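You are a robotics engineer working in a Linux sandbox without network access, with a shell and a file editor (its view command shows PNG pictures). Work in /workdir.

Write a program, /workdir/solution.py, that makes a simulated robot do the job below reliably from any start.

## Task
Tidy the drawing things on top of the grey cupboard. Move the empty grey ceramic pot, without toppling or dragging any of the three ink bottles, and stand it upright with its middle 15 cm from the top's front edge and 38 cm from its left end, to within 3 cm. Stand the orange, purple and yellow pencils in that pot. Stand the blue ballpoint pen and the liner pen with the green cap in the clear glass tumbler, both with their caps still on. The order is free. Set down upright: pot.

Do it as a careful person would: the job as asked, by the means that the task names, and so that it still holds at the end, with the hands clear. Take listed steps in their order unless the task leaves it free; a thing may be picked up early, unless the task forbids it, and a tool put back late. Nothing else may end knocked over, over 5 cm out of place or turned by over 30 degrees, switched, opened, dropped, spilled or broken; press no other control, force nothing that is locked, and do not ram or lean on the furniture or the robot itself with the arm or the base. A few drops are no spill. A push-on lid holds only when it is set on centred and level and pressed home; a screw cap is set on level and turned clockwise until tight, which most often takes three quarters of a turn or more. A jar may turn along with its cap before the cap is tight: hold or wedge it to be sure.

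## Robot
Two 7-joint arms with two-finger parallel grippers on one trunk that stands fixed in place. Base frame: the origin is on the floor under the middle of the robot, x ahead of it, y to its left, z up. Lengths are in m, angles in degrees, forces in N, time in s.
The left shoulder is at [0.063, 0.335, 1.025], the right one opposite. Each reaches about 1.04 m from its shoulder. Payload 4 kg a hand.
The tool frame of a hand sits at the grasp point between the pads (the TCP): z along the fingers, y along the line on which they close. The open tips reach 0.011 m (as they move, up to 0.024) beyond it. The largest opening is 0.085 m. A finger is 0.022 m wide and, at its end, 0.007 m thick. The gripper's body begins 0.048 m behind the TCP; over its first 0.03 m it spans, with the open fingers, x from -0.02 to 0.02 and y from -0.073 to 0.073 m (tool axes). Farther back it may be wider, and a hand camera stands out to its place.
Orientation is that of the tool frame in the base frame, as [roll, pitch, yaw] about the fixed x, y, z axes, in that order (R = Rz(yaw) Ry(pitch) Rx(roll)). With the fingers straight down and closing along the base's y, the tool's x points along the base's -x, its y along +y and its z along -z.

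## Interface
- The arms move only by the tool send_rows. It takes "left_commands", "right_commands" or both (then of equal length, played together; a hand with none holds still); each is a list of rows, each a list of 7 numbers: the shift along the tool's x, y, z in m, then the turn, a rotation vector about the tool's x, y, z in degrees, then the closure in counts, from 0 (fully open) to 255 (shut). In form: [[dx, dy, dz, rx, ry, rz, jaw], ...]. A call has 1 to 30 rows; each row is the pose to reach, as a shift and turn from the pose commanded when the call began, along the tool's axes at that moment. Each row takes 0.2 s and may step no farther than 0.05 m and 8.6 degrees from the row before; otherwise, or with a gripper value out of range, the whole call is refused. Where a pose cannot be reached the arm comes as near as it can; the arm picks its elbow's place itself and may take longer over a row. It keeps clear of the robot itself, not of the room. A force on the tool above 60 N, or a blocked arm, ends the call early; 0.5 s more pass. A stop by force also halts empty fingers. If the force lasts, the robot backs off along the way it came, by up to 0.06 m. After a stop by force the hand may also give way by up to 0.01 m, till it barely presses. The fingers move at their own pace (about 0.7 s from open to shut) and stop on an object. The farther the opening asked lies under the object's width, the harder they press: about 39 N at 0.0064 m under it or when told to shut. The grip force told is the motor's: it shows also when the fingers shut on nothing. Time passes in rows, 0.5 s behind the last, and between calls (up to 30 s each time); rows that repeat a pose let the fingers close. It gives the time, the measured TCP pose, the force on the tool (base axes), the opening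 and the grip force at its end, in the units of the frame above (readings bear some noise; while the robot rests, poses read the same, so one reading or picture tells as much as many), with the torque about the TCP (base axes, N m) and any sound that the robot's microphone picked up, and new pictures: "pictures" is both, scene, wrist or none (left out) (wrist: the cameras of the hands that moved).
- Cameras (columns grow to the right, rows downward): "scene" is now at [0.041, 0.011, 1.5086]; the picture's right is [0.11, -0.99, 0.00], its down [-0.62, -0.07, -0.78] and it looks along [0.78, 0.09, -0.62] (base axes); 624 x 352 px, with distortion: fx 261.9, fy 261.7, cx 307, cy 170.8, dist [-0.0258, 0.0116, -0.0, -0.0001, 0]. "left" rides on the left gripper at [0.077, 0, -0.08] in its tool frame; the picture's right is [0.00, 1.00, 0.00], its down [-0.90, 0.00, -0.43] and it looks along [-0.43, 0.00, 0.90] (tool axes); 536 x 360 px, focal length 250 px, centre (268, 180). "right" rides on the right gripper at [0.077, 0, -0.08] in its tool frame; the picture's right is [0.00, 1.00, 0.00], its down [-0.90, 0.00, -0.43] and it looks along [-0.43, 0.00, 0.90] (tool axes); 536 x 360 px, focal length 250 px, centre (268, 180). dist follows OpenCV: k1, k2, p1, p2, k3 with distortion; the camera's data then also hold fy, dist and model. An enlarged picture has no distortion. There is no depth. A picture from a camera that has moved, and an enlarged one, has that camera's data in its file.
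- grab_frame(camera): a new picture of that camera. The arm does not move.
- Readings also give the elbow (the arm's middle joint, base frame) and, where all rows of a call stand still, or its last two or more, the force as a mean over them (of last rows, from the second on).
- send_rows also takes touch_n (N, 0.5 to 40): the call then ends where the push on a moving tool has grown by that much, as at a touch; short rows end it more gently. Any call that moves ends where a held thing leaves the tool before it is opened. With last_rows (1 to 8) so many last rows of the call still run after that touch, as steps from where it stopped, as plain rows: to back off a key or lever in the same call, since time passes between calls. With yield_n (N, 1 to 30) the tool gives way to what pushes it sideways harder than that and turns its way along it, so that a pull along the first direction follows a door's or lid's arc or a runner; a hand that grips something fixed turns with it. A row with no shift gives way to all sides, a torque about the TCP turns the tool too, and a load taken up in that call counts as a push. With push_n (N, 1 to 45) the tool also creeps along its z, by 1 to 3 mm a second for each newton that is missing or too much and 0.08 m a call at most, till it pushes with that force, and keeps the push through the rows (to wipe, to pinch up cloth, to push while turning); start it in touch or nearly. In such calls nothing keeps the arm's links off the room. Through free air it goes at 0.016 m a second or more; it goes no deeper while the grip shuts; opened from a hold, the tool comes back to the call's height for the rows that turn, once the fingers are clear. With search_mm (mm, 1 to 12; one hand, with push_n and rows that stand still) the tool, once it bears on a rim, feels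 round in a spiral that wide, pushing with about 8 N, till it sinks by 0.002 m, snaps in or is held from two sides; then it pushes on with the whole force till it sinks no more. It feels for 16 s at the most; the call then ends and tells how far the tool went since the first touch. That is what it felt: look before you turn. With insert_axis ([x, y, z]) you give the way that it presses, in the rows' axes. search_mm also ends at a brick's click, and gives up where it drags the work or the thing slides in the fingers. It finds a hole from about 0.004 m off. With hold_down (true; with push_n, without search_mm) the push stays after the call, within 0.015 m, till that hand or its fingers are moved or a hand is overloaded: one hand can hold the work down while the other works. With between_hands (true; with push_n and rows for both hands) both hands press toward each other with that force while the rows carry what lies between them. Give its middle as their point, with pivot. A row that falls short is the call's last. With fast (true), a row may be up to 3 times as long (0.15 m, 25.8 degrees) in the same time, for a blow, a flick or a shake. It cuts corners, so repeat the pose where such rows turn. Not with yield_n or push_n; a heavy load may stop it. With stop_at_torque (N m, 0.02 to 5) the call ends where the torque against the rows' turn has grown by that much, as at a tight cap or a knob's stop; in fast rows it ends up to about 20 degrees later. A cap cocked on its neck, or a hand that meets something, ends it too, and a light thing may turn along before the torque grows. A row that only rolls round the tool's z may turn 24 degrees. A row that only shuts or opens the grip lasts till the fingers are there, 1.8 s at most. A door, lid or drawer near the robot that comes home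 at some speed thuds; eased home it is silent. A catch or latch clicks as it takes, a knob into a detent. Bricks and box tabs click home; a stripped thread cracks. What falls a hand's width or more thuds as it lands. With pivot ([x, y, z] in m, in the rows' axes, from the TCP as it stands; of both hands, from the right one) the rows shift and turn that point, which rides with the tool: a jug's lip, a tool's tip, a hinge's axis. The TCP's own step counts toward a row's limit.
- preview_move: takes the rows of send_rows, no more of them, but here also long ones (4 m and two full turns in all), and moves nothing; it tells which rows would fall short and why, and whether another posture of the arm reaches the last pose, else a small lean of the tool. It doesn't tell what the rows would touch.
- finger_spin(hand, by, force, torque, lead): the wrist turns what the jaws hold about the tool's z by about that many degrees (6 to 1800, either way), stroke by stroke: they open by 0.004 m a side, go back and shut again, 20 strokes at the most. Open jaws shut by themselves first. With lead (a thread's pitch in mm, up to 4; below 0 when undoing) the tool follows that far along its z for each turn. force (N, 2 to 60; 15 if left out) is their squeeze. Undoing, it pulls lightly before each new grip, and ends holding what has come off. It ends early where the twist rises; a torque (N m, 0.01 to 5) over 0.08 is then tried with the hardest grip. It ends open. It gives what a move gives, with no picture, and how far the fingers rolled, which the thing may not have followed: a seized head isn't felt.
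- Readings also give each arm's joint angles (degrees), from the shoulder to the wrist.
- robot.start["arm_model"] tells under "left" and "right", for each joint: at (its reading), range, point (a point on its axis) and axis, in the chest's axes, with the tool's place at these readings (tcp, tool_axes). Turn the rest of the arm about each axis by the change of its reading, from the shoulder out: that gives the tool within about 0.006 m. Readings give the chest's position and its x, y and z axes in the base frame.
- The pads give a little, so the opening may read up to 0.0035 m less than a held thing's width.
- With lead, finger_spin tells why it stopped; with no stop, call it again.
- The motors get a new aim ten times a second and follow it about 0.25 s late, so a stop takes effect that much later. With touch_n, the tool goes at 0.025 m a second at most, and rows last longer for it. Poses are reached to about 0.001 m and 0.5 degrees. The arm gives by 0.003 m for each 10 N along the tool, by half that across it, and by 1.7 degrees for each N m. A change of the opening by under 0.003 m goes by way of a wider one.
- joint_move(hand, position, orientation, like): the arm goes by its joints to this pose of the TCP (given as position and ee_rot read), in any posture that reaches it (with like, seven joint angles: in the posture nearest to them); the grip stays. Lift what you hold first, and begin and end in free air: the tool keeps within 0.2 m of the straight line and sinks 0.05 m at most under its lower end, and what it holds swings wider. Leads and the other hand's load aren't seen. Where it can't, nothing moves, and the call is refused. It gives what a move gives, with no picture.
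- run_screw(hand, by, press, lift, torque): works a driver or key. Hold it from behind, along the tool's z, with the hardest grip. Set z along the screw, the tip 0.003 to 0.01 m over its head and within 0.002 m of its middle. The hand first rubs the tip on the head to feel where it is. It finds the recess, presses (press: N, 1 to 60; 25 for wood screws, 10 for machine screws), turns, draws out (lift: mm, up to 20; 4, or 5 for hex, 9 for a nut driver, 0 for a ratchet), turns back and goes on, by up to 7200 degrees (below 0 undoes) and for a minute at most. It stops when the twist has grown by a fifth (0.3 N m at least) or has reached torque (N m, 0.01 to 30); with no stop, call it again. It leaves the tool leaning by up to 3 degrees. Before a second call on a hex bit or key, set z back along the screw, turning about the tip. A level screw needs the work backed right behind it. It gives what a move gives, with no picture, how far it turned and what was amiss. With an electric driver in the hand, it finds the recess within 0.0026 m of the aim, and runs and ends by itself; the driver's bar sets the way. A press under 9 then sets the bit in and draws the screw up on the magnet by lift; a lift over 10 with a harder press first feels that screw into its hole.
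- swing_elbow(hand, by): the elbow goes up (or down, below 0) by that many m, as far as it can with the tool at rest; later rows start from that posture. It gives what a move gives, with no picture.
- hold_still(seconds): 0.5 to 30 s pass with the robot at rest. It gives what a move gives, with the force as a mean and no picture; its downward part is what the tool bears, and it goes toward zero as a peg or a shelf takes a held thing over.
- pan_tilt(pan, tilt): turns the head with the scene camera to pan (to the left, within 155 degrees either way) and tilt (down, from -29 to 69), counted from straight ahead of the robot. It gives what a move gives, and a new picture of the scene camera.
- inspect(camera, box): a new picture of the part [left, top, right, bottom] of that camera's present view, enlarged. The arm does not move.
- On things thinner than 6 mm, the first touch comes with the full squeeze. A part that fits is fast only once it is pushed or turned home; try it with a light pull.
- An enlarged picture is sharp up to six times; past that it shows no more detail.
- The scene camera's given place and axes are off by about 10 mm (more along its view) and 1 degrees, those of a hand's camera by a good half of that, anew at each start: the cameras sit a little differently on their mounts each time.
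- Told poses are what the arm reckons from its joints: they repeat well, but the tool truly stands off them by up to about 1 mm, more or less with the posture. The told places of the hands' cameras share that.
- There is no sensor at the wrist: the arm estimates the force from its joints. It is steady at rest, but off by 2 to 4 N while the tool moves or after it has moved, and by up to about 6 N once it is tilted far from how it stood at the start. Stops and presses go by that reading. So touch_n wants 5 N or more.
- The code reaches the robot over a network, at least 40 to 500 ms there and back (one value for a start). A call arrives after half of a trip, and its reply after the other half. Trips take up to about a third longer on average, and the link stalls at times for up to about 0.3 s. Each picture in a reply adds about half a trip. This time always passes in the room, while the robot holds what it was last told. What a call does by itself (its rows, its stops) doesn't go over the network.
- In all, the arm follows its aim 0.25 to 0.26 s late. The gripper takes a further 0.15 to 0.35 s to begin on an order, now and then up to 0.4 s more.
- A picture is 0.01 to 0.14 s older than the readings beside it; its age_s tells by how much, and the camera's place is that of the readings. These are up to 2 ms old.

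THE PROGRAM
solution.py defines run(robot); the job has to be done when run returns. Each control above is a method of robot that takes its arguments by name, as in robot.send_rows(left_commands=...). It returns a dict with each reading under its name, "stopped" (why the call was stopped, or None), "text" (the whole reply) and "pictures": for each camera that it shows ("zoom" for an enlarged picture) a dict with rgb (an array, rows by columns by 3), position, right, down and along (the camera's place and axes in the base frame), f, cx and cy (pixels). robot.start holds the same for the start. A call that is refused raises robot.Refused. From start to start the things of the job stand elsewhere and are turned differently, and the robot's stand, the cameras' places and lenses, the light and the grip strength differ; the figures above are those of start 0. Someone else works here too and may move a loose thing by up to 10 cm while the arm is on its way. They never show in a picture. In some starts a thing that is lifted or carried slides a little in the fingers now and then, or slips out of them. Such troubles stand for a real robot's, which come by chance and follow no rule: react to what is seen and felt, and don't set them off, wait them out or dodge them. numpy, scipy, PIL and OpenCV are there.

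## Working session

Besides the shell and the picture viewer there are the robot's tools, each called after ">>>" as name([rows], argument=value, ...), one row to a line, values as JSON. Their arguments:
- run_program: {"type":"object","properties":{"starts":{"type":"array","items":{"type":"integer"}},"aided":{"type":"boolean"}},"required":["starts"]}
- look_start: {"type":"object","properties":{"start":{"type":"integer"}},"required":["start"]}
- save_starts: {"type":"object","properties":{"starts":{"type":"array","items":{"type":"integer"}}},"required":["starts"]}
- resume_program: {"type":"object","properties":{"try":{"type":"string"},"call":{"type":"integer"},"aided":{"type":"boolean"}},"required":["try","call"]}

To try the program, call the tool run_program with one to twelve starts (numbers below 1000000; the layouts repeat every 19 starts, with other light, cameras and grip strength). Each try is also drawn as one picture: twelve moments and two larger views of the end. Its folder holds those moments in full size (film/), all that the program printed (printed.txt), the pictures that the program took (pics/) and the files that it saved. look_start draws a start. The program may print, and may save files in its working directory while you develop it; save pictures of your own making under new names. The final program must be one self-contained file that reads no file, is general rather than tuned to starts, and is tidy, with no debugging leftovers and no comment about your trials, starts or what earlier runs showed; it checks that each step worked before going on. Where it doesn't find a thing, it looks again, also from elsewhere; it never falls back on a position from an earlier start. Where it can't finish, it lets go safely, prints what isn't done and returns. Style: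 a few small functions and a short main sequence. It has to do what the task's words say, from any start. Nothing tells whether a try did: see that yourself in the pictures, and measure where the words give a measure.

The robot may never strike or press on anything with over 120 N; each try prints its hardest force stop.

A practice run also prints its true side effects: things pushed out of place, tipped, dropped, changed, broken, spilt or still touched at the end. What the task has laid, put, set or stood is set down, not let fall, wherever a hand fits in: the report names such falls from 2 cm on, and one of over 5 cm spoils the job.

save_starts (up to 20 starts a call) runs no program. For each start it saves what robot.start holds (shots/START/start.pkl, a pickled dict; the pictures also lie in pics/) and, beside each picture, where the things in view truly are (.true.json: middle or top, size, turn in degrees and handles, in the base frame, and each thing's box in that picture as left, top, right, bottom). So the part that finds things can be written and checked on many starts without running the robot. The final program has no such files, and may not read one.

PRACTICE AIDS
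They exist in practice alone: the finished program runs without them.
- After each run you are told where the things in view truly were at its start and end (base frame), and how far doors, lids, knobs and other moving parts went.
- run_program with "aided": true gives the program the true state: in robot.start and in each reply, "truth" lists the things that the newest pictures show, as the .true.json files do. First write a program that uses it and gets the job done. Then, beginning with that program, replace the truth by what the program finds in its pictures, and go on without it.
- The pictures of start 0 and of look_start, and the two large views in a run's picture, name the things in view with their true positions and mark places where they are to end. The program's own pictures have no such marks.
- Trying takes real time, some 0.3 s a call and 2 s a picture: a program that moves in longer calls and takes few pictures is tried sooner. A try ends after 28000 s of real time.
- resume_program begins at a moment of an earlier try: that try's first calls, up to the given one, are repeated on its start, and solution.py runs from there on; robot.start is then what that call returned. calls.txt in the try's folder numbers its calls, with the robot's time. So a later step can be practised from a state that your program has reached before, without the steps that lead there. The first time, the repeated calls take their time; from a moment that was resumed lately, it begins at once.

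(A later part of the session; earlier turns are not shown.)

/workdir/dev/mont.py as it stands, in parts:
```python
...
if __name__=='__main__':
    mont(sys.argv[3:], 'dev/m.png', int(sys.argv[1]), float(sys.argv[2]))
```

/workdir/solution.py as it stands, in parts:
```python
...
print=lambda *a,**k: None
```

```bash
cd /workdir; cat > dev/data.py <<'EOF'
import pickle, json, glob, numpy as np, cv2
def truth(s):
    T={}
    for c in ['scene','left','right']:
        for t in json.load(open(f'/workdir/shots/{s%19}/pics/000_{c}.true.json'))['things']: T[t['name']]=t
    c=np.array(T['art cupboard top']['top'])
    v=lambda x,y,z: c+[x,y,z]
    return dict(top=c,pot=v(.075,.02,0),glass=np.r_[T['brush glass']['centre'][:2],.9],
      orange=(v(-.105,-.11,.0035),v(.049,-.11,.0035)),purple=(v(-.105,-.17,.0035),v(.049,-.17,.0035)),yellow=(v(-.105,-.23,.0035),v(.038,-.23,.0035)),
      liner=(v(-.105,.13,.0045),v(.0305,.13,.0045)),ballpoint=(v(-.104,.373,.005),v(-.105,.21,.004)),
      inks=[v(.075,y,0) for y in (.09,-.05,-.11)],spray=v(.075,-.25,0))
def survey(s):
    st,log=pickle.load(open(f'/workdir/runs/008_start{s}/log.pkl','rb'))
    pics=[]
    for t,o in log:
        for c,p in o['pictures'].items():
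            if t!='head': pics.append(('scene' if c=='zoom' else c,t,p))
    return pics
def proj(p,P):
    u=np.asarray(P)-p['position']; z=u@p['along']
    return np.stack([p['cx']+p['f']*(u@p['right'])/z,p['cy']+p['f']*(u@p['down'])/z],-1)
STARTS=[1,2,3,4,6,8,12,14,15,17]
EOF
python3 - <<'EOF'
import sys; sys.path.insert(0,'dev')
from data import *
from PIL import Image
rows=[]
for s in STARTS:
    T=truth(s); line=f'{s:3d}'
    for cam,t,p in survey(s):
        g=np.stack(np.meshgrid(np.linspace(-.2,.1,20),np.linspace(-.3,.3,30),[0]),-1).reshape(-1,3)+T['top']
        uv=proj(p,g).round().astype(int); h,w=p['rgb'].shape[:2]; ok=(uv[:,0]>=0)&(uv[:,0]<w)&(uv[:,1]>=0)&(uv[:,1]<h)
        m=np.median(p['rgb'][uv[ok,1],uv[ok,0]],0); line+=f' {cam[0]}{t[0]}'+str(m.astype(int)).replace(' ',',').replace(',,',',')
    print(line)
for s in (1,6,8,15):
    T=truth(s); r=[]
    for cam,t,p in survey(s):
        if (cam,t) in (('left','A'),('left','B'),('right','C'),('scene','zoom')):
            X,Y=np.meshgrid(np.linspace(.27,-.27,270),np.linspace(.45,-.45,450),indexing='ij')
            uv=proj(p,np.stack([X,Y,0*X],-1)+T['top']).astype(np.float32)
            im=cv2.remap(p['rgb'],uv[...,0]-.5,uv[...,1]-.5,cv2.INTER_LINEAR)
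            cv2.rectangle(im,(35,20),(414,249),(255,0,0),1); r.append(im)
    rows.append(np.hstack(r))
Image.fromarray(np.vstack(rows)).save('dev/m.png')
EOF
```

```text
  1 lC[130,140,146] lA[113,120,128] lB[112,121,128] rC[130,135,138] rA[131,135,137] rB[124,129,131] sz[104,107,110]
  2 lC[110,113,110] lA[106,107,105] lB[113,116,113] rC[110,113,108] rA[108,110,105] rB[116,118,113] sz[103,104,100]
  3 lC[102,106,107] lA[109,114,113] lB[103,107,109] rC[108,109,108] rA[110,111,111] rB[109,110,110] sz[86,91,94]
  4 lC[108,111,114] lA[119,120,124] lB[114,117,122] rC[100,101,100] rA[100,102,102] rB[106,108,108] sz[,99,101,103]
  6 lC[112,123,130] lA[116,127,134] lB[117,129,136] rC[120,125,126] rA[121,126,127] rB[116,121,123] sz[103,105,106]
  8 lC[119,127,129] lA[114,122,125] lB[112,119,122] rC[124,133,140] rA[121,130,136] rB[112,122,129] sz[,85,97,111]
 12 lC[112,107,102] lA[115,110,103] lB[117,112,107] rC[93,97,97] rA[104,109,109] rB[109,113,114] sz[95,97,95]
 14 lC[106,112,118] lA[105,110,117] lB[101,106,113] rC[105,109,113] rA[113,118,121] rB[115,119,123] sz[,96,99,103]
 15 lC[118,118,116] lA[131,131,129] lB[127,128,125] rC[133,135,132] rA[124,126,124] rB[131,134,132] sz[102,105,104]
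 17 lC[102,104,104] lA[106,108,108] lB[105,106,107] rC[86,90,96] rA[88,92,97] rB[85,89,95] sz[85,91,98]
```

View /workdir/dev/m.png

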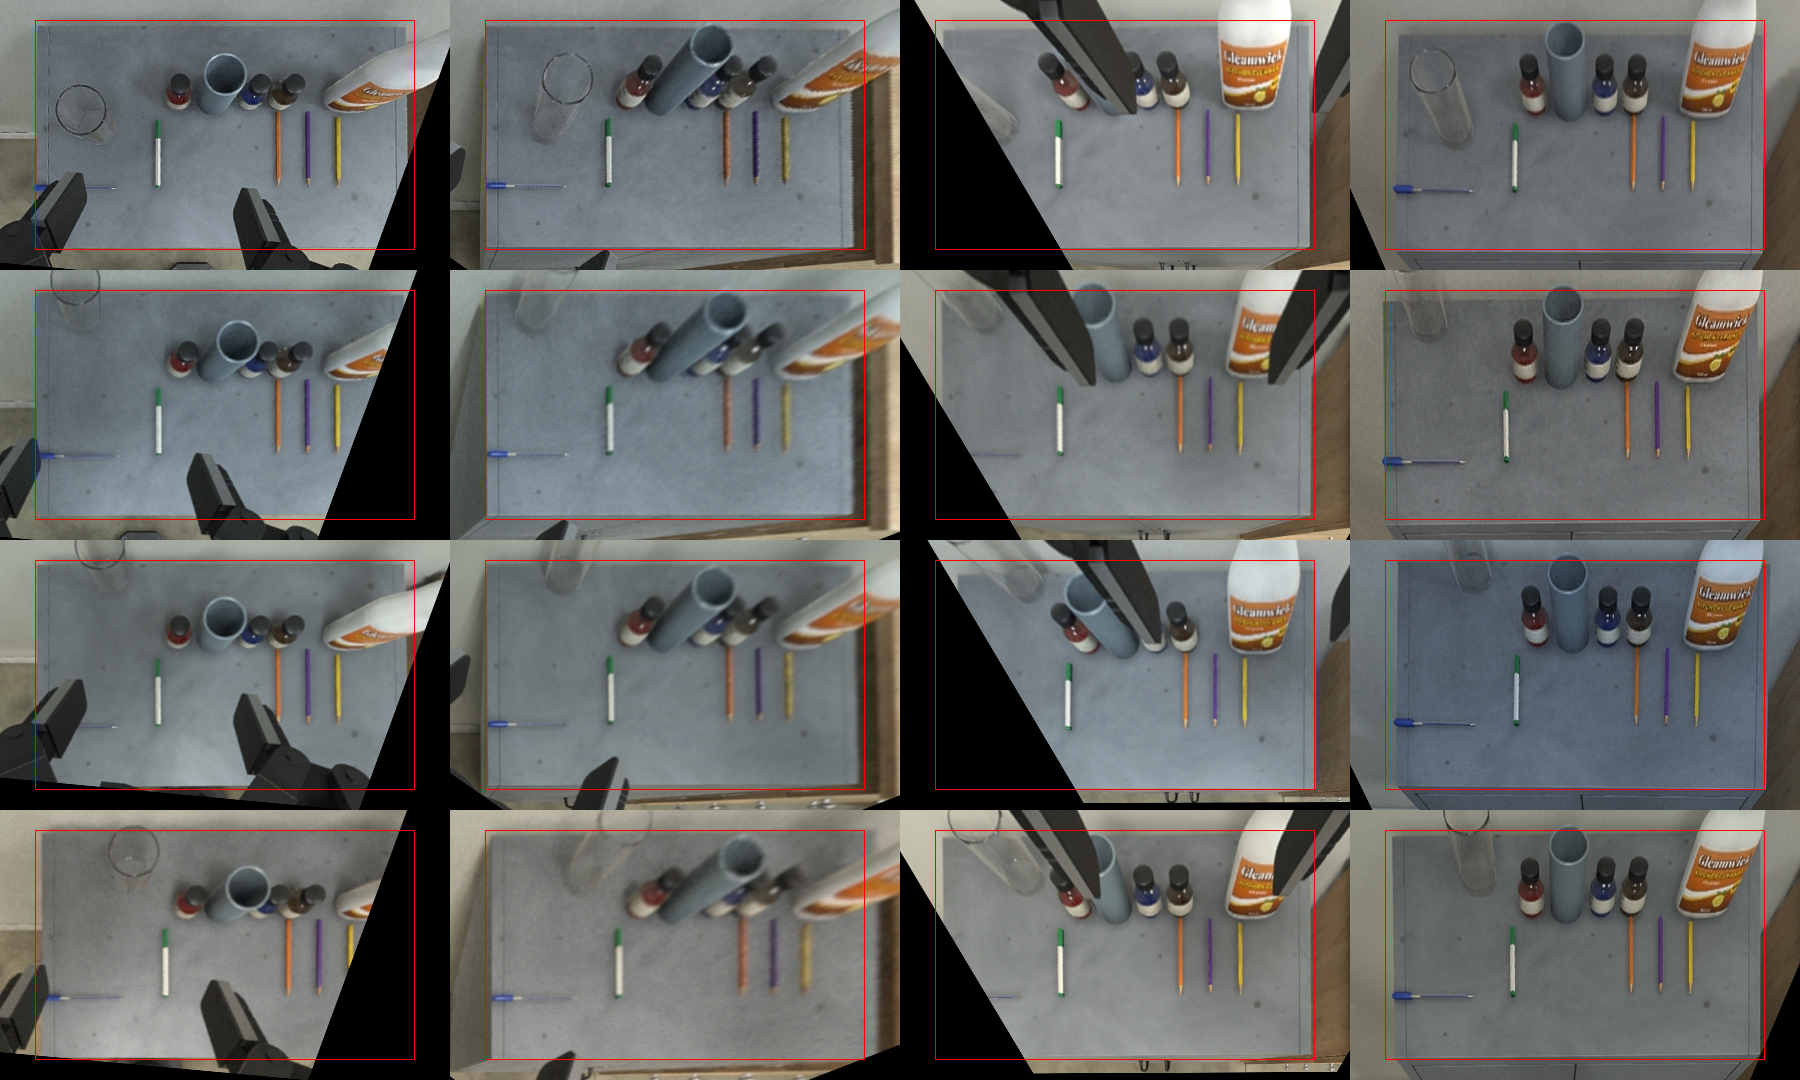

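```bash
cd /workdir; mkdir -p src; cat > src/a_head.py <<'EOF'
"""Tidies the drawing things on the grey cupboard.

The hand cameras and the head camera are calibrated against each other on the things themselves.
The pot is carried low to its place. Each pen and pencil is picked up near one end, turned upright,
lowered to the bottom of its holder and leant on the rim. Every step is checked by sight or touch.
"""
from dataclasses import dataclass, replace
from itertools import product

import cv2
import numpy as np
from scipy.optimize import least_squares
from scipy.spatial.transform import Rotation

UP = np.array([0.0, 0.0, 1.0])
POT_FROM_FRONT, POT_FROM_LEFT = 0.15, 0.38


class Setback(Exception):
    """A step did not work out; the hands are empty and it may be tried again."""


# ---------------------------------------------------------------- the things and their shapes

@dataclass(frozen=True)
class Cup:
    name: str
    radius: float       # of the middle of the rim
    height: float
    wall: float
    bottom: float       # height of the inside bottom
    rim: str            # the shade in which the rim stands out


@dataclass(frozen=True)
class Stick:
    """A pen or pencil. Distances run from its head, the end that should finish on top."""
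    name: str
    cup: Cup
    length: float
    radius: float
    bands: tuple        # (shade, from, to, radius, weight); the first is the most telling
    grips: tuple        # where it is held with its head up, and with its head down


POT = Cup("pot", 0.0325, 0.090, 0.005, 0.007, "glaze")
GLASS = Cup("glass tumbler", 0.0385, 0.092, 0.003, 0.010, "dark")


def pencil(colour, length):
    bands = ((colour, 0.016, length, 0.0038, 0.88), ("wood", 0.005, 0.015, 0.003, 0.12))
    return Stick(colour + " pencil", POT, length, 0.0036, bands, (0.030, length - 0.018))


STICKS = (
    Stick("liner pen", GLASS, 0.1355, 0.0045,
          (("green", 0.0985, 0.1355, 0.0048, 0.5), ("white", 0.005, 0.0985, 0.0045, 0.5)), (0.018, 0.084)),
    Stick("ballpoint pen", GLASS, 0.163, 0.004,
          (("blue", 0.0, 0.038, 0.0055, 0.6), ("ink", 0.055, 0.150, 0.002, 0.4)), (0.053, 0.133)),
    pencil("orange", 0.154), pencil("purple", 0.154), pencil("yellow", 0.143))
INK_BOTTLE = ((0.025, 0.045), (0.015, 0.060))      # (radius, height) of body and cap
SPRAY_BOTTLE = ((0.050, 0.275),)


# ---------------------------------------------------------------- geometry

def unit(v):
    return v / np.linalg.norm(v, axis=-1, keepdims=True)


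def heading(angle):
    return np.stack([np.cos(angle), np.sin(angle), np.zeros_like(angle)], -1)


def turn(vector):
    return cv2.Rodrigues(np.asarray(vector, float))[0]


def turn_vector(matrix):
    return Rotation.from_matrix(matrix).as_rotvec()


def grid(*axes):
    return np.stack(np.meshgrid(*axes, indexing="ij"), -1).reshape(-1, len(axes))


def at_height(xy, z):
    return np.concatenate([xy[..., :2], np.full(xy.shape[:-1] + (1,), z)], -1)


def ramp(x, low, high):
    return np.clip((x - low) / (high - low), 0, 1)


def climb(score, seeds, steps, starts=4):
    """Pattern search from the best seeds. Gives the best parameters and their score."""
    values = np.concatenate([score(part) for part in np.array_split(seeds, len(seeds) // 4000 + 1)])
    moves = grid(*[(0, -step, step) for step in steps])
    peaks = []
    for x in seeds[np.argsort(-values)[:starts]]:
        size = 1.0
        while size > 0.1:
            near = score(x + size * moves)
            best = np.argmax(near) if near.max() > near[0] + 1e-5 else 0
            x, size = x + size * moves[best], size if best else size / 2
        peaks.append((x, float(near[0])))
    return max(peaks, key=lambda peak: peak[1])

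EOF
cat > src/b_see.py <<'EOF'

# ---------------------------------------------------------------- pictures

HUES = {"orange": (22, 12), "wood": (30, 22), "yellow": (51, 13), "green": (140, 35), "blue": (229, 16),
        "purple": (270, 20)}


class Picture:
    """A white-balanced picture. mounts holds each camera's shift and turn from its told pose."""

    def __init__(self, data, camera, mounts):
        self.data, self.camera, self.mounts, self.shades = data, camera, mounts, {}
        rgb = cv2.GaussianBlur(data["rgb"].astype(np.float32), (0, 0), 0.7)
        greyish = (np.ptp(rgb, axis=2) < 0.3 * rgb.max(axis=2)) & (rgb.min(axis=2) > 50)
        self.rgb = rgb / np.median(rgb[greyish] if greyish.any() else rgb.reshape(-1, 3) + 1, axis=0)

    def pose(self):
        axes = np.array([self.data[key] for key in ("right", "down", "along")], float).T
        mount = self.mounts[self.camera]
        return self.data["position"] + axes @ mount[:3], axes @ turn(mount[3:])

    def project(self, points):
        eye, axes = self.pose()
        local = (points - eye) @ axes
        return self.data["f"] * local[..., :2] / np.maximum(local[..., 2:], 1e-3) + (self.data["cx"], self.data["cy"])

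    def sample(self, image, points):
        pixels = (self.project(points) - 0.5).astype(np.float32).reshape(len(points), -1, 2)
        values = cv2.remap(image, pixels, None, cv2.INTER_LINEAR, borderValue=(np.nan,) * 3)
        return values.reshape(points.shape[:-1] + image.shape[2:])

    def shade(self, name):
        """How strongly each pixel has that shade."""
        if name not in self.shades:
            red, green, blue = cv2.split(self.rgb)
            hue, saturation, value = cv2.split(cv2.cvtColor(self.rgb, cv2.COLOR_RGB2HSV))
            if name in HUES:
                middle, width = HUES[name]
                full = 0.35 if name == "wood" else 0.6
                self.shades[name] = (ramp(abs(hue - middle), 1.4 * width, 0.6 * width)
                                     * ramp(saturation, 0.15, full) * ramp(value, 0.2, 0.45))
            else:
                self.shades[name] = {
                    "white": lambda: 1.5 * np.minimum(np.minimum(red, green), blue),
                    "ink": lambda: 4 * np.clip((blue - green) / (green + 0.2), -0.2, 0.3),
                    "glaze": lambda: 3 * (blue - 0.6 * red),
                    "dark": lambda: -2 * np.log(green + 0.1),
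                    "black": lambda: ramp(value, 0.75, 0.55) * ramp(saturation * value, 0.2, 0.1),
                    "showy": lambda: np.maximum(ramp(value, 1.3, 1.6), ramp(red - blue, 0.3, 0.6)),
                }[name]()
        return self.shades[name]

    def stands_out(self, shade, points, *references):
        """How far the points outdo all their reference points in that shade, from 0 to 1."""
        image = self.shade(shade)
        lead = self.sample(image, points) - np.max([self.sample(image, r) for r in references], axis=0)
        return np.tanh(1.5 * np.maximum(np.nan_to_num(lead), 0))


# ---------------------------------------------------------------- finding things in pictures

def stick_match(pictures, stick, heads, axes, stations=14):
    """How well the stick fits the pictures, for each head position and direction of its axis."""
    heads, axes = heads[:, None], axes[:, None]
    total = 0
    for picture, (shade, first, last, radius, weight) in product(pictures, stick.bands):
        along = heads + np.linspace(first + 0.003, last - 0.003, stations)[:, None] * axes
        aside = (radius + 0.0025) * unit(np.cross(axes, along - picture.pose()[0]))
        shaft = picture.stands_out(shade, along, along + aside, along - aside).mean(axis=1)
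        ends = along[:, [0, -1]]
        blunt = picture.stands_out(shade, ends, ends + np.array([[-0.006], [0.006]]) * axes).mean(axis=1)
        total = total + weight * shaft * (0.7 + 0.3 * blunt)
    return total / len(pictures)


def find_lying(picture, stick, top, places):
    """Gives (head, axis) and the match of the stick lying on the top near one of the places."""
    shade, first, last = stick.bands[0][:3]
    places = at_height(places, top + stick.radius)
    places = places[picture.sample(picture.shade(shade), places[:, None].repeat(1, 1)[None, :30000])[0, :, 0] > 0.3] \
        if False else places[shade_at(picture, shade, places) > 0.3]
    if not len(places):
        return None, 0.0
    places = places[np.random.default_rng(0).permutation(len(places))[:250]]
    angles = np.radians(np.arange(0, 360, 4))
    seeds = np.array([(*place[:2], angle) for place in places for angle in angles])

    def pose(x):
        axis = heading(x[..., 2])
        return at_height(x, top + stick.radius) - (first + last) / 2 * axis, axis

    def match(x):
        return stick_match([picture], stick, *pose(x), stations=6 if len(x) > 100 else 20)

    x, _ = climb(match, seeds, (0.003, 0.003, 0.03))
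    x, score = climb(match, np.array([x, x + (0, 0, np.pi)]), (0.003, 0.003, 0.03))
    return pose(x), score


def shade_at(picture, shade, points):
    image = picture.shade(shade)
    return np.concatenate([picture.sample(image, part) for part in np.array_split(points, len(points) // 30000 + 1)])


def find_cup(pictures, cup, rim_height, places):
    """Gives the middle of the cup's rim, at that height near one of the places, and its match."""
    def match(x):
        spokes = heading(np.linspace(0, 2 * np.pi, 16 if len(x) > 100 else 64, endpoint=False))
        rim = at_height(x, rim_height)[:, None] + cup.radius * spokes
        aside = (cup.wall / 2 + 0.003) * spokes
        return np.mean([np.sqrt(p.stands_out(cup.rim, rim, rim + aside, rim - aside)) for p in pictures], axis=(0, 2))

    x, score = climb(match, places[:, :2], (0.002, 0.002), starts=12)
    return at_height(x, rim_height), score

EOF
python3 - <<'EOF'
import re
s=open('src/b_see.py').read()
s=s.replace('''    places = places[picture.sample(picture.shade(shade), places[:, None].repeat(1, 1)[None, :30000])[0, :, 0] > 0.3] \\
        if False else places[shade_at(picture, shade, places) > 0.3]
''','''    places = places[shade_at(picture, shade, places) > 0.3]
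''')
open('src/b_see.py','w').write(s)
EOF
cat > dev/t_find.py <<'EOF'
import sys,time; sys.path.insert(0,'/workdir/dev')
from data import *
exec(open('src/a_head.py').read()+open('src/b_see.py').read())
key={'liner pen':'liner','ballpoint pen':'ballpoint'}
places=grid(np.arange(.42,1.02,.0025),np.arange(-.48,.48,.0025))
for s in STARTS[:int(sys.argv[1])]:
    T=truth(s); m={c:np.zeros(6) for c in('left','right','scene')}
    for cam,t,d in survey(s):
        t0=time.time(); p=Picture(d,cam,m); line=f'{s:2d} {cam[0]}{t[0]}'
        for k in STICKS:
            pose,sc=find_lying(p,k,.9,places); h=T[key.get(k.name,k.name.split()[0])][0]
            line+=f' | {k.name[:3]} {sc:.2f} {np.linalg.norm(pose[0]-h)*1000 if pose else -1:4.0f}'
        for c,n in((POT,'pot'),(GLASS,'glass')):
            x,sc=find_cup([p],c,.9+c.height,places); line+=f' | {n} {sc:.2f} {np.linalg.norm((x-T[n])[:2])*1000:4.0f}'
        print(line,f'{time.time()-t0:.1f}s')
EOF
python3 dev/t_find.py 5
```

```text
 1 lC | lin 0.88    9 | bal 0.69    4 | ora 0.81    8 | pur 0.76    7 | yel 0.86    6 | pot 0.49    6 | glass 0.50    4 1.5s
 1 lA | lin 0.89    3 | bal 0.36   10 | ora 0.81    5 | pur 0.68    6 | yel 0.83    6 | pot 0.76    5 | glass 0.86    3 1.4s
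 1 lB | lin 0.79    2 | bal 0.57    5 | ora 0.63   13 | pur 0.46   13 | yel 0.55   15 | pot 0.43   10 | glass 0.63    6 1.5s
 1 rC | lin 0.87    3 | bal 0.29  438 | ora 0.33  354 | pur 0.63    6 | yel 0.79    4 | pot 0.28  269 | glass 0.24  332 1.4s
 1 rA | lin 0.88    4 | bal 0.33  441 | ora 0.73    5 | pur 0.57    4 | yel 0.80    6 | pot 0.70    5 | glass 0.24  489 1.4s
 1 rB | lin 0.75    4 | bal 0.41    6 | ora 0.75    7 | pur 0.57    8 | yel 0.73    6 | pot 0.35    1 | glass 0.29    4 1.4s
 1 sz | lin 0.84   15 | bal 0.75   15 | ora 0.78   11 | pur 0.64    9 | yel 0.77   11 | pot 0.55   22 | glass 0.54   22 1.5s
 2 lC | lin 0.84    9 | bal 0.69    8 | ora 0.81    8 | pur 0.70    7 | yel 0.85    6 | pot 0.62    6 | glass 0.29    7 1.5s
 2 lA | lin 0.85    1 | bal 0.29  483 | ora 0.82    4 | pur 0.66    4 | yel 0.84    4 | pot 0.74    4 | glass 0.74    2 1.3s
 2 lB | lin 0.78    2 | bal 0.56    3 | ora 0.64    7 | pur 0.41    6 | yel 0.54    8 | pot 0.45    3 | glass 0.54    3 1.4s
 2 rC | lin 0.88   13 | bal 0.31  453 | ora 0.47   60 | pur 0.74   16 | yel 0.77   16 | pot 0.51   12 | glass 0.25  372 1.4s
 2 rA | lin 0.88   10 | bal 0.34  423 | ora 0.74    7 | pur 0.56    8 | yel 0.80    7 | pot 0.73    8 | glass 0.21  421 1.3s
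 2 rB | lin 0.73   10 | bal 0.43   14 | ora 0.76    6 | pur 0.60    5 | yel 0.72    8 | pot 0.48   14 | glass 0.29   15 1.1s
 2 sz | lin 0.89   25 | bal 0.64   24 | ora 0.61  169 | pur 0.73   24 | yel 0.81   23 | pot 0.53   21 | glass 0.59   24 1.2s
 3 lC | lin 0.87    2 | bal 0.71    6 | ora 0.81    3 | pur 0.71    5 | yel 0.73  158 | pot 0.24  189 | glass 0.60    5 1.4s
 3 lA | lin 0.87    6 | bal 0.28  490 | ora 0.82    4 | pur 0.67    4 | yel 0.84    3 | pot 0.77    6 | glass 0.70    6 0.9s
 3 lB | lin 0.79   11 | bal 0.54    5 | ora 0.67    6 | pur 0.43    7 | yel 0.58    6 | pot 0.43   10 | glass 0.33   10 1.0s
 3 rC | lin 0.89    1 | bal 0.34  444 | ora 0.61  151 | pur 0.71    3 | yel 0.80    4 | pot 0.27  275 | glass 0.23  355 0.9s
 3 rA | lin 0.88   13 | bal 0.34  433 | ora 0.76   10 | pur 0.68   10 | yel 0.82    9 | pot 0.68   11 | glass 0.52   14 0.9s
 3 rB | lin 0.78   27 | bal 0.45   36 | ora 0.76   17 | pur 0.68   15 | yel 0.78   13 | pot 0.34   20 | glass 0.23  369 1.1s
 3 sz | lin 0.85   15 | bal 0.78   19 | ora 0.62  146 | pur 0.67   13 | yel 0.79   15 | pot 0.58   25 | glass 0.56   32 1.0s
 4 lC | lin 0.83    7 | bal 0.61    4 | ora 0.83    5 | pur 0.67    2 | yel 0.85    5 | pot 0.36    8 | glass 0.53   10 0.9s
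 4 lA | lin 0.86    5 | bal 0.26  489 | ora 0.81    5 | pur 0.66    7 | yel 0.84    7 | pot 0.76    2 | glass 0.70    1 1.0s
 4 lB | lin 0.76   10 | bal 0.50    8 | ora 0.60   10 | pur 0.37    9 | yel 0.50   13 | pot 0.34    5 | glass 0.27    8 1.1s
 4 rC | lin 0.88   11 | bal 0.32  454 | ora 0.73   15 | pur 0.73   16 | yel 0.79   16 | pot 0.31  248 | glass 0.29   17 1.0s
 4 rA | lin 0.88    9 | bal 0.31  430 | ora 0.77    5 | pur 0.69    4 | yel 0.80    4 | pot 0.75    9 | glass 0.63    9 1.2s
 4 rB | lin 0.72    9 | bal 0.42   14 | ora 0.74    5 | pur 0.61    5 | yel 0.74    5 | pot 0.36   11 | glass 0.31   11 1.0s
 4 sz | lin 0.83   10 | bal 0.70   15 | ora 0.44   44 | pur 0.63    6 | yel 0.78    6 | pot 0.52   11 | glass 0.55   12 1.4s
 6 lC | lin 0.82    5 | bal 0.59    2 | ora 0.81    4 | pur 0.71    2 | yel 0.44  201 | pot 0.20  185 | glass 0.49    6 1.2s
 6 lA | lin 0.86    4 | bal 0.55    4 | ora 0.80    8 | pur 0.64   12 | yel 0.81   10 | pot 0.73    5 | glass 0.69    3 1.0s
 6 lB | lin 0.68    6 | bal 0.49    5 | ora 0.35   18 | pur 0.00   -1 | yel 0.38   21 | pot 0.30    9 | glass 0.39    5 0.9s
 6 rC | lin 0.86    6 | bal 0.28  488 | ora 0.78    7 | pur 0.60    9 | yel 0.80    6 | pot 0.39    3 | glass 0.23  660 1.0s
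 6 rA | lin 0.85    2 | bal 0.29  436 | ora 0.75    2 | pur 0.59    4 | yel 0.74    1 | pot 0.70    6 | glass 0.63   12 1.1s
 6 rB | lin 0.63    4 | bal 0.38    8 | ora 0.73    4 | pur 0.55    5 | yel 0.68    2 | pot 0.33   13 | glass 0.21  795 1.0s
 6 sz | lin 0.86    9 | bal 0.71   16 | ora 0.76    6 | pur 0.68    6 | yel 0.79    6 | pot 0.42   12 | glass 0.63   18 1.0s
```

```bash
cd /workdir; python3 - <<'EOF'
s=open('src/a_head.py').read()
a=s.index('def climb(')
s=s[:a]+'''def climb(score, seeds, steps, starts=4):
    """Pattern search from the best distinct seeds. Gives the peaks as (parameters, score), best first."""
    values = np.concatenate([score(part) for part in np.array_split(seeds, len(seeds) // 4000 + 1)])
    moves = grid(*[(0, -step, step) for step in steps])
    peaks = []
    for _ in range(starts):
        x, size = seeds[np.argmax(values)], 1.0
        values[(abs(seeds - x) < 5 * np.array(steps)).all(axis=1)] = -np.inf
        while size > 0.1:
            near = score(x + size * moves)
            best = np.argmax(near) if near.max() > near[0] + 1e-5 else 0
            x, size = x + size * moves[best], size if best else size / 2
        peaks.append((x, float(near[0])))
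    return sorted(peaks, key=lambda peak: -peak[1])

'''
open('src/a_head.py','w').write(s)
s=open('src/b_see.py').read()
s=s.replace('''        pixels = (self.project(points) - 0.5).astype(np.float32).reshape(len(points), -1, 2)
        values = cv2.remap(image, pixels, None, cv2.INTER_LINEAR, borderValue=(np.nan,) * 3)
        return values.reshape(points.shape[:-1] + image.shape[2:])
''','''        """The image's values where the points appear; not a number outside the picture."""
        pixels = (self.project(points) - 0.5).astype(np.float32).reshape(-1, 2)
        rows = np.resize(pixels, (len(pixels) // 1000 + 1, 1000, 2))
        values = cv2.remap(image, rows, None, cv2.INTER_LINEAR, borderValue=np.nan)
        return values.ravel()[:len(pixels)].reshape(points.shape[:-1])
''').replace('''                    "showy"''','''                    "top": lambda: 8 * np.clip(cv2.GaussianBlur((blue - red) / (green + 0.1), (0, 0), 1.5), -0.15, 0.15),
                    "showy"''')
a=s.index('def find_lying(')
s=s[:a]+'''def thin_spots(pictures, shade, places):
    """Those of the places at which some picture shows a narrow patch of that shade."""
    ring = 0.012 * heading(np.arange(8) * np.pi / 4)
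    spots = []
    for picture in pictures:
        image = picture.shade(shade)
        hits = places[picture.sample(image, places) > 0.3]
        spots.append(hits[(picture.sample(image, hits[:, None] + ring) > 0.3).sum(axis=1) <= 3])
    return np.random.default_rng(0).permutation(np.concatenate(spots))[:200]


def find_lying(pictures, stick, top, places):
    """Gives (head, axis) and the match of the stick lying on the top at one of the places."""
    shade, first, last = stick.bands[0][:3]
    spots = thin_spots(pictures, shade, at_height(places, top + stick.radius))
    if not len(spots):
        return None, 0.0

    def pose(x):
        axis = heading(x[..., 2])
        return at_height(x, top + stick.radius) - (first + last) / 2 * axis, axis

    def match(x):
        return stick_match(pictures, stick, *pose(x), stations=5 if len(x) > 100 else 20)

    steps = (0.003, 0.003, 0.03)
    seeds = np.array([(*spot[:2], angle) for spot in spots for angle in np.radians(np.arange(0, 360, 5))])
    x = climb(match, seeds, steps)[0][0]
    x, score = climb(match, np.array([x, x + (0, 0, np.pi)]), steps, starts=2)[0]
    return pose(x), score


def find_cup(pictures, cup, rim_height, places):
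    """Gives the middle of the cup's rim, at that height over one of the places, and its match."""
    def match(x):
        spokes = heading(np.linspace(0, 2 * np.pi, 16 if len(x) > 100 else 64, endpoint=False))
        rim = at_height(x, rim_height)[:, None] + cup.radius * spokes
        aside = (cup.wall / 2 + 0.003) * spokes
        return np.mean([np.sqrt(p.stands_out(cup.rim, rim, rim + aside, rim - aside)) for p in pictures], axis=(0, 2))

    x, score = climb(match, places[:, :2], (0.002, 0.002), starts=6)[0]
    return at_height(x, rim_height), score


def find_ink_bottles(pictures, top, places):
    """The ink bottles are told by their black caps."""
    spokes = heading(np.arange(8) * np.pi / 4)

    def match(x):
        caps = at_height(x, top + INK_BOTTLE[1][1] - 0.002)[:, None]
        return np.mean([p.stands_out("black", caps + 0.009 * spokes, caps + 0.022 * spokes) for p in pictures], axis=(0, 2))

    found = []
    for x, score in climb(match, places[:, :2], (0.005, 0.005), starts=6):
        if score > 0.2 and all(np.linalg.norm(x - other) > 0.04 for other in found):
            found.append(x)
    return found[:3]


def find_spray_bottle(pictures, top, places):
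    """The spray bottle is the one tall thing that is white or brightly labelled all the way up."""
    def match(x):
        total = 0
        for picture in pictures:
            foot = at_height(x, top)[:, None]
            near = unit(at_height(picture.pose()[0] - foot, 0))
            body = foot + np.concatenate([grid([0], [0], np.linspace(0.01, 0.15, 8)) + side * np.cross(UP, near)
                                          for side in (-0.015, 0.015)], axis=1)
            total = total + picture.stands_out("showy", body, foot + 0.06 * near).mean(axis=1)
        return total / len(pictures)

    x, score = climb(match, places[:, :2], (0.005, 0.005), starts=1)[0]
    return [x] if score > 0.3 else []


def find_edge(pictures, inside, outward):
    """An edge of the top as (outward normal, distance from the origin), where its grey ends."""
    def match(x):
        normals = heading(x[:, :1])
        line = inside + x[:, 1:, None] * normals + np.linspace(-0.18, 0.18, 25)[:, None] * np.cross(UP, normals)
        total = 0
        for picture in pictures:
            looks_over_it = np.sum((line - picture.pose()[0]) * normals, axis=2) > 0
            total = total + looks_over_it * picture.stands_out("top", line - 0.005 * normals, line + 0.005 * normals)
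        return total.mean(axis=1)

    seeds = grid(outward + np.radians(np.arange(-20, 21, 2)), np.arange(0.08, 0.6, 0.005))
    (angle, distance), score = climb(match, seeds, (0.01, 0.003))[0]
    if score < 0.25:
        raise Setback("an edge of the cupboard's top is not to be seen")
    return heading(angle), distance + inside @ heading(angle)


# ---------------------------------------------------------------- calibration

def sightings(pictures, top, places):
    """Marks on the things as (picture, name, height above the top, place as seen in that picture)."""
    seen = []
    for picture in pictures:
        for stick in STICKS:
            pose, score = find_lying([picture], stick, top, places)
            if score > 0.5:
                seen += [(picture, (stick.name, end), stick.radius, pose[0] + end * pose[1]) for end in (0, stick.length)]
        for cup in (POT, GLASS):
            rim, score = find_cup([picture], cup, top + cup.height, places)
            if score > 0.42:
                seen.append((picture, cup.name, cup.height, rim))
    return seen


def adjust_cameras(seen, mounts, top):
    """Bundle adjustment: corrects the mounts in place. Gives the top's height and the marks' places."""
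    names = list(dict.fromkeys(name for _, name, _, _ in seen))
    if len(names) < 5:
        raise Setback("too few of the drawing things are to be seen")
    marks = np.array([np.median([place[:2] for _, other, _, place in seen if other == name], axis=0) for name in names])
    pixels = [picture.project(place) for picture, _, _, place in seen]
    spread = np.concatenate([np.repeat((0.01, 0.017) if camera == "scene" else (0.006, 0.01), 3) for camera in mounts])

    def misfit(x):
        mounts.update(zip(list(mounts), x[1:19].reshape(3, 6)))
        errors = [x[1:19] / spread]
        for (picture, name, height, _), pixel in zip(seen, pixels):
            point = at_height(x[19:].reshape(-1, 2)[names.index(name)], x[0] + height)
            metres_per_pixel = np.linalg.norm(point - picture.pose()[0]) / picture.data["f"]
            errors.append((picture.project(point) - pixel) / (0.4 + 0.0005 / metres_per_pixel))
        return np.concatenate(errors)

    x = np.concatenate([[top], *mounts.values(), marks.ravel()])
    for loss in ("soft_l1", "cauchy"):
        x = least_squares(misfit, x, loss=loss, f_scale=2.0, x_scale=0.01, max_nfev=40).x
    misfit(x)
    return x[0], x[19:].reshape(-1, 2)

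'''
open('src/b_see.py','w').write(s)
EOF
cat > dev/t_cal.py <<'EOF'
import sys,time; sys.path.insert(0,'/workdir/dev')
from data import *
exec(open('src/a_head.py').read()+open('src/b_see.py').read())
key={'liner pen':'liner','ballpoint pen':'ballpoint'}
np.set_printoptions(precision=1,suppress=True,linewidth=200)
wide=grid(np.arange(.35,1.1,.003),np.arange(-.55,.55,.003))
for s in STARTS[int(sys.argv[1]):int(sys.argv[2])]:
    T=truth(s); m={c:np.zeros(6) for c in('left','right','scene')}
    P=[Picture(d,cam,m) for cam,t,d in survey(s)]; t0=time.time()
    top=float(sys.argv[3]); tops=[]
    for it in range(3):
        seen=sightings(P,top,wide); top,marks=adjust_cameras(seen,m,top); tops.append((len(seen),round(top,4)))
    print(s,tops,f'{time.time()-t0:.0f}s',{c:(v[:3]*1000,np.degrees(v[3:])) for c,v in m.items()}.__repr__().replace('array',''))
    inside=at_height(np.median(marks,axis=0),top); t0=time.time()
    E=[find_edge(P,inside,np.radians(a)) for a in (180,90,0,-90)]
    print('   edges',[(round(np.degrees(np.arctan2(n[1],n[0])),1),round((d-n@T['top']-h)*1000,1)) for (n,d),h in zip(E,(.23,.38,.23,.38))].__repr__().replace('np.float64',''),f'{time.time()-t0:.1f}s')
    places=grid(np.arange(.35,1.1,.0025),np.arange(-.55,.55,.0025)); places=places[np.all([places@n[:2]<d for n,d in E],axis=0)]
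    V=[P[6],P[2],P[5]]; line='  '; t0=time.time()
    for k in STICKS:
        pose,sc=find_lying(V,k,top,places); h=T[key.get(k.name,k.name.split()[0])][0]
        line+=f' | {k.name[:3]} {sc:.2f} {(pose[0]-h)[:2]*1000}'
    for c,n in((POT,'pot'),(GLASS,'glass')):
        x,sc=find_cup(V,c,top+c.height,places); line+=f' | {n} {sc:.2f} {((x-T[n])[:2])*1000}'
    print(line)
    print('   inks',[min([np.linalg.norm(x-i[:2]) for i in T['inks']]).round(3).item() for x in find_ink_bottles(V,top,places)],'spray',[(x-T['spray'][:2])*1000 for x in find_spray_bottle(V,top,places)],f'{time.time()-t0:.1f}s')
EOF
export OMP_NUM_THREADS=1; (python3 dev/t_cal.py 0 5 0.85 > dev/o1.txt 2>&1 &  python3 dev/t_cal.py 5 10 0.95 > dev/o2.txt 2>&1; wait); cat dev/o1.txt dev/o2.txt
```

```text
1 [(60, np.float64(0.9005)), (68, np.float64(0.9019)), (68, np.float64(0.9021))] 28s {'left': (([ 1.4,  0.7, -4.2]), ([ 0.4,  0.3, -0.1])), 'right': (([-5.5, -0.5, -4. ]), ([-0.2,  0.2,  0.3])), 'scene': (([ 1.1, -8.7, -8.7]), ([ 0. , -0.5, -0.1]))}
   edges [((179.8), (-7.0)), ((86.9), (-4.3)), ((0.1), (-9.1)), ((-90.1), (-7.3))] 0.5s
   | lin 0.78 [ 0.9 -0.4] | bal 0.55 [-0.6  2.4] | ora 0.69 [ 3.3 -0.1] | pur 0.53 [ 4.3 -0. ] | yel 0.66 [ 1.5 -0. ] | pot 0.36 [-3.  -0.8] | glass 0.37 [-2.5 -0. ]
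   inks [0.005, 0.002, 0.006] spray [array([ -1.2, -16.9])] 2.7s
2 [(58, np.float64(0.9038)), (70, np.float64(0.9039)), (70, np.float64(0.9044))] 26s {'left': (([-0.4, -3.9, -6. ]), ([-0.1,  0.2, -0.3])), 'right': (([ 3.8, -5.5, -3.1]), ([0.3, 0.4, 0.1])), 'scene': (([ 10.3,   1.8, -12.7]), ([-0.4,  0.3, -0. ]))}
   edges [((-175.6), (9.9)), ((86.7), (-2.9)), ((-0.0), (-6.0)), ((-90.5), (-6.1))] 0.5s
   | lin 0.78 [ 1.9 -0.4] | bal 0.51 [-0.6  2.7] | ora 0.70 [ 3.9 -1.1] | pur 0.57 [ 3.9 -1.8] | yel 0.69 [ 1.1 -1.1] | pot 0.48 [-1.7 -1.3] | glass 0.39 [-1.7  0.7]
   inks [0.009, 0.011, 0.007] spray [array([ -3.7, -17.5])] 3.5s
3 [(58, np.float64(0.9025)), (69, np.float64(0.903)), (70, np.float64(0.9031))] 37s {'left': (([-4.1, -0.8, -1.2]), ([-0.4,  0.1, -0.5])), 'right': (([1.8, 5.8, 4. ]), ([ 0. ,  0.1, -0.4])), 'scene': (([ 4.2, -0.2, -7.6]), ([0.8, 0.3, 0.6]))}
   edges [((-176.2), (5.2)), ((90.3), (-8.2)), ((-0.1), (-5.9)), ((-90.1), (-6.6))] 0.6s
   | lin 0.80 [ 2.3 -1.6] | bal 0.57 [-0.7  1. ] | ora 0.72 [ 4.9 -0.8] | pur 0.58 [ 5.5 -1.1] | yel 0.69 [ 4. -1.] | pot 0.46 [-1.5 -0.8] | glass 0.36 [-2.5 -0. ]
   inks [0.009, 0.008, 0.02] spray [array([ -9.4, -11.3])] 3.4s
4 [(58, np.float64(0.9025)), (65, np.float64(0.9039)), (65, np.float64(0.904))] 27s {'left': (([ 3.3, -1.9, -3.8]), ([-0.4,  0.2, -0.7])), 'right': (([ 3.4, -5.2,  4.3]), ([0.1, 0.1, 0.5])), 'scene': (([3.4, 1.4, 8.5]), ([0.5, 0.4, 0.2]))}
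   edges [((-179.5), (-7.2)), ((89.5), (-7.9)), ((0.2), (-6.7)), ((-90.5), (-6.0))] 0.4s
   | lin 0.75 [ 2.3 -1.4] | bal 0.53 [-0.6  1.7] | ora 0.68 [ 3.8 -1.4] | pur 0.52 [ 5.6 -1.4] | yel 0.65 [ 1.9 -1.4] | pot 0.35 [-3.  -1.3] | glass 0.29 [-3.5 -1.8]
   inks [0.007, 0.003, 0.005] spray [array([ -2.5, -13.8])] 2.5s
6 [(54, np.float64(0.8998)), (61, np.float64(0.9015)), (61, np.float64(0.9018))] 26s {'left': (([-1. ,  1.6, -5.3]), ([ 0.1,  0.5, -0.1])), 'right': (([ 0.2, -0.1, -8.1]), ([ 0.3, -0. , -0. ])), 'scene': (([ 1.9, -3.2,  7.2]), ([0.3, 0.3, 0.5]))}
   edges [((179.7), (-7.4)), ((89.9), (-6.2)), ((-0.0), (-7.4)), ((-90.8), (-6.6))] 0.5s
   | lin 0.69 [ 2.3 -0.5] | bal 0.49 [-0.9  3. ] | ora 0.53 [ 4.4 -0.4] | pur 0.43 [ 4.3 -0.8] | yel 0.54 [ 1.5 -0.8] | pot 0.28 [-0.2 -1.3] | glass 0.27 [-2.7  1.2]
   inks [0.006, 0.005, 0.002] spray [array([ -2.5, -15.6])] 3.0s
8 [(56, np.float64(0.9024)), (64, np.float64(0.9016)), (65, np.float64(0.9014))] 30s {'left': (([ 2.1,  4.2, -5. ]), ([ 0.3,  0.3, -0.1])), 'right': (([ 3.1,  6.3, -5.9]), ([-0.1,  0.8,  0. ])), 'scene': (([-0.2, -0.4, -7.9]), ([-0.1, -0.8, -0.6]))}
   edges [((175.4), (3.0)), ((90.5), (-7.6)), ((0.2), (-8.0)), ((-90.1), (-5.0))] 0.4s
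   | lin 0.75 [ 0.5 -2.1] | bal 0.43 [-3.   1.4] | ora 0.70 [ 3.4 -2. ] | pur 0.53 [ 3.5 -1.7] | yel 0.68 [ 1.5 -1.7] | pot 0.38 [-3.  -0.5] | glass 0.35 [-4.  1.]
   inks [0.007, 0.006, 0.004] spray [array([ -3.1, -12.5])] 2.7s
12 [(60, np.float64(0.9041)), (71, np.float64(0.9044)), (71, np.float64(0.9041))] 32s {'left': (([ 2.2, -1. ,  2.5]), ([-0.3,  0.2, -0.1])), 'right': (([-0.8, -3.2, -2.2]), ([-0. ,  0.2, -0.6])), 'scene': (([13.4,  8.4,  4.4]), ([ 0. ,  0.5, -0.5]))}
   edges [((-176.0), (7.7)), ((90.4), (-6.9)), ((0.4), (-8.7)), ((-89.3), (-7.1))] 0.7s
   | lin 0.82 [-0.1 -0.1] | bal 0.55 [-3.2  2. ] | ora 0.74 [ 3.6 -0.7] | pur 0.64 [ 3.3 -0.8] | yel 0.74 [ 1.1 -0.8] | pot 0.49 [-3.2 -0. ] | glass 0.46 [-2.7  1. ]
   inks [0.007, 0.011, 0.04] spray [array([ -8.7, -16.9])] 3.8s
14 [(54, np.float64(0.9045)), (64, np.float64(0.9031)), (64, np.float64(0.903))] 33s {'left': (([-4. ,  1.2, -3. ]), ([-0.2, -0.2, -0.3])), 'right': (([-4.6, -1.6,  1.1]), ([ 0.3, -0.2, -0.1])), 'scene': (([ -0.7,   1. , -13.9]), ([-0.1, -0.5,  0.3]))}
   edges [((-179.7), (-7.1)), ((89.4), (-6.9)), ((0.1), (-7.4)), ((-90.7), (-7.3))] 0.5s
   | lin 0.70 [ 2.6 -0.6] | bal 0.48 [-1.1  1.7] | ora 0.66 [ 4.  -0.4] | pur 0.49 [ 5.  -0.1] | yel 0.63 [ 1.8 -0.1] | pot 0.28 [-0.2 -0.5] | glass 0.28 [-2.5  1.5]
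   inks [0.008, 0.003, 0.006] spray [array([ -1.2, -12.5])] 3.1s
15 [(52, np.float64(0.9035)), (59, np.float64(0.9031)), (59, np.float64(0.9032))] 31s {'left': (([-4.5, -1. ,  0.9]), ([-0.2, -0.4,  0.2])), 'right': (([ 0.6, -0.1, -8.8]), ([ 0.1, -0. ,  0.5])), 'scene': (([ -3.4,  -1.5, -19.6]), ([-0. ,  0. ,  0.5]))}
   edges [((-176.5), (5.3)), ((89.7), (-8.0)), ((0.2), (-8.2)), ((-90.3), (-6.6))] 0.6s
   | lin 0.72 [ 2.  -1.4] | bal 0.50 [-0.4  1.4] | ora 0.64 [ 3.1 -0.8] | pur 0.48 [ 3.9 -0.8] | yel 0.65 [ 1.3 -0.4] | pot 0.40 [-3.  -1.3] | glass 0.27 [-2.7 -0. ]
   inks [0.009, 0.003, 0.022] spray [array([-11.2, -15. ])] 3.5s
17 [(56, np.float64(0.904)), (67, np.float64(0.9026)), (68, np.float64(0.9023))] 26s {'left': (([ 1. ,  2.6, -5.1]), ([0.6, 0.3, 0.1])), 'right': (([-6.9,  6. , -1.9]), ([-0.3, -0. ,  0.4])), 'scene': (([ 0.5, 12.1, -4.2]), ([ 0.4, -1.1,  0.6]))}
   edges [((-175.0), (9.7)), ((90.3), (-8.4)), ((0.6), (-10.0)), ((-90.0), (-6.4))] 0.4s
   | lin 0.77 [ 0.5 -2.1] | bal 0.55 [-2.5  0.6] | ora 0.71 [ 2.1 -1.4] | pur 0.55 [ 3.5 -1.4] | yel 0.68 [ 2.  -1.4] | pot 0.38 [-3.5 -1.8] | glass 0.36 [-6.  -0.3]
   inks [0.008, 0.004, 0.005] spray [array([ -3.7, -16.9])] 2.3s
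```

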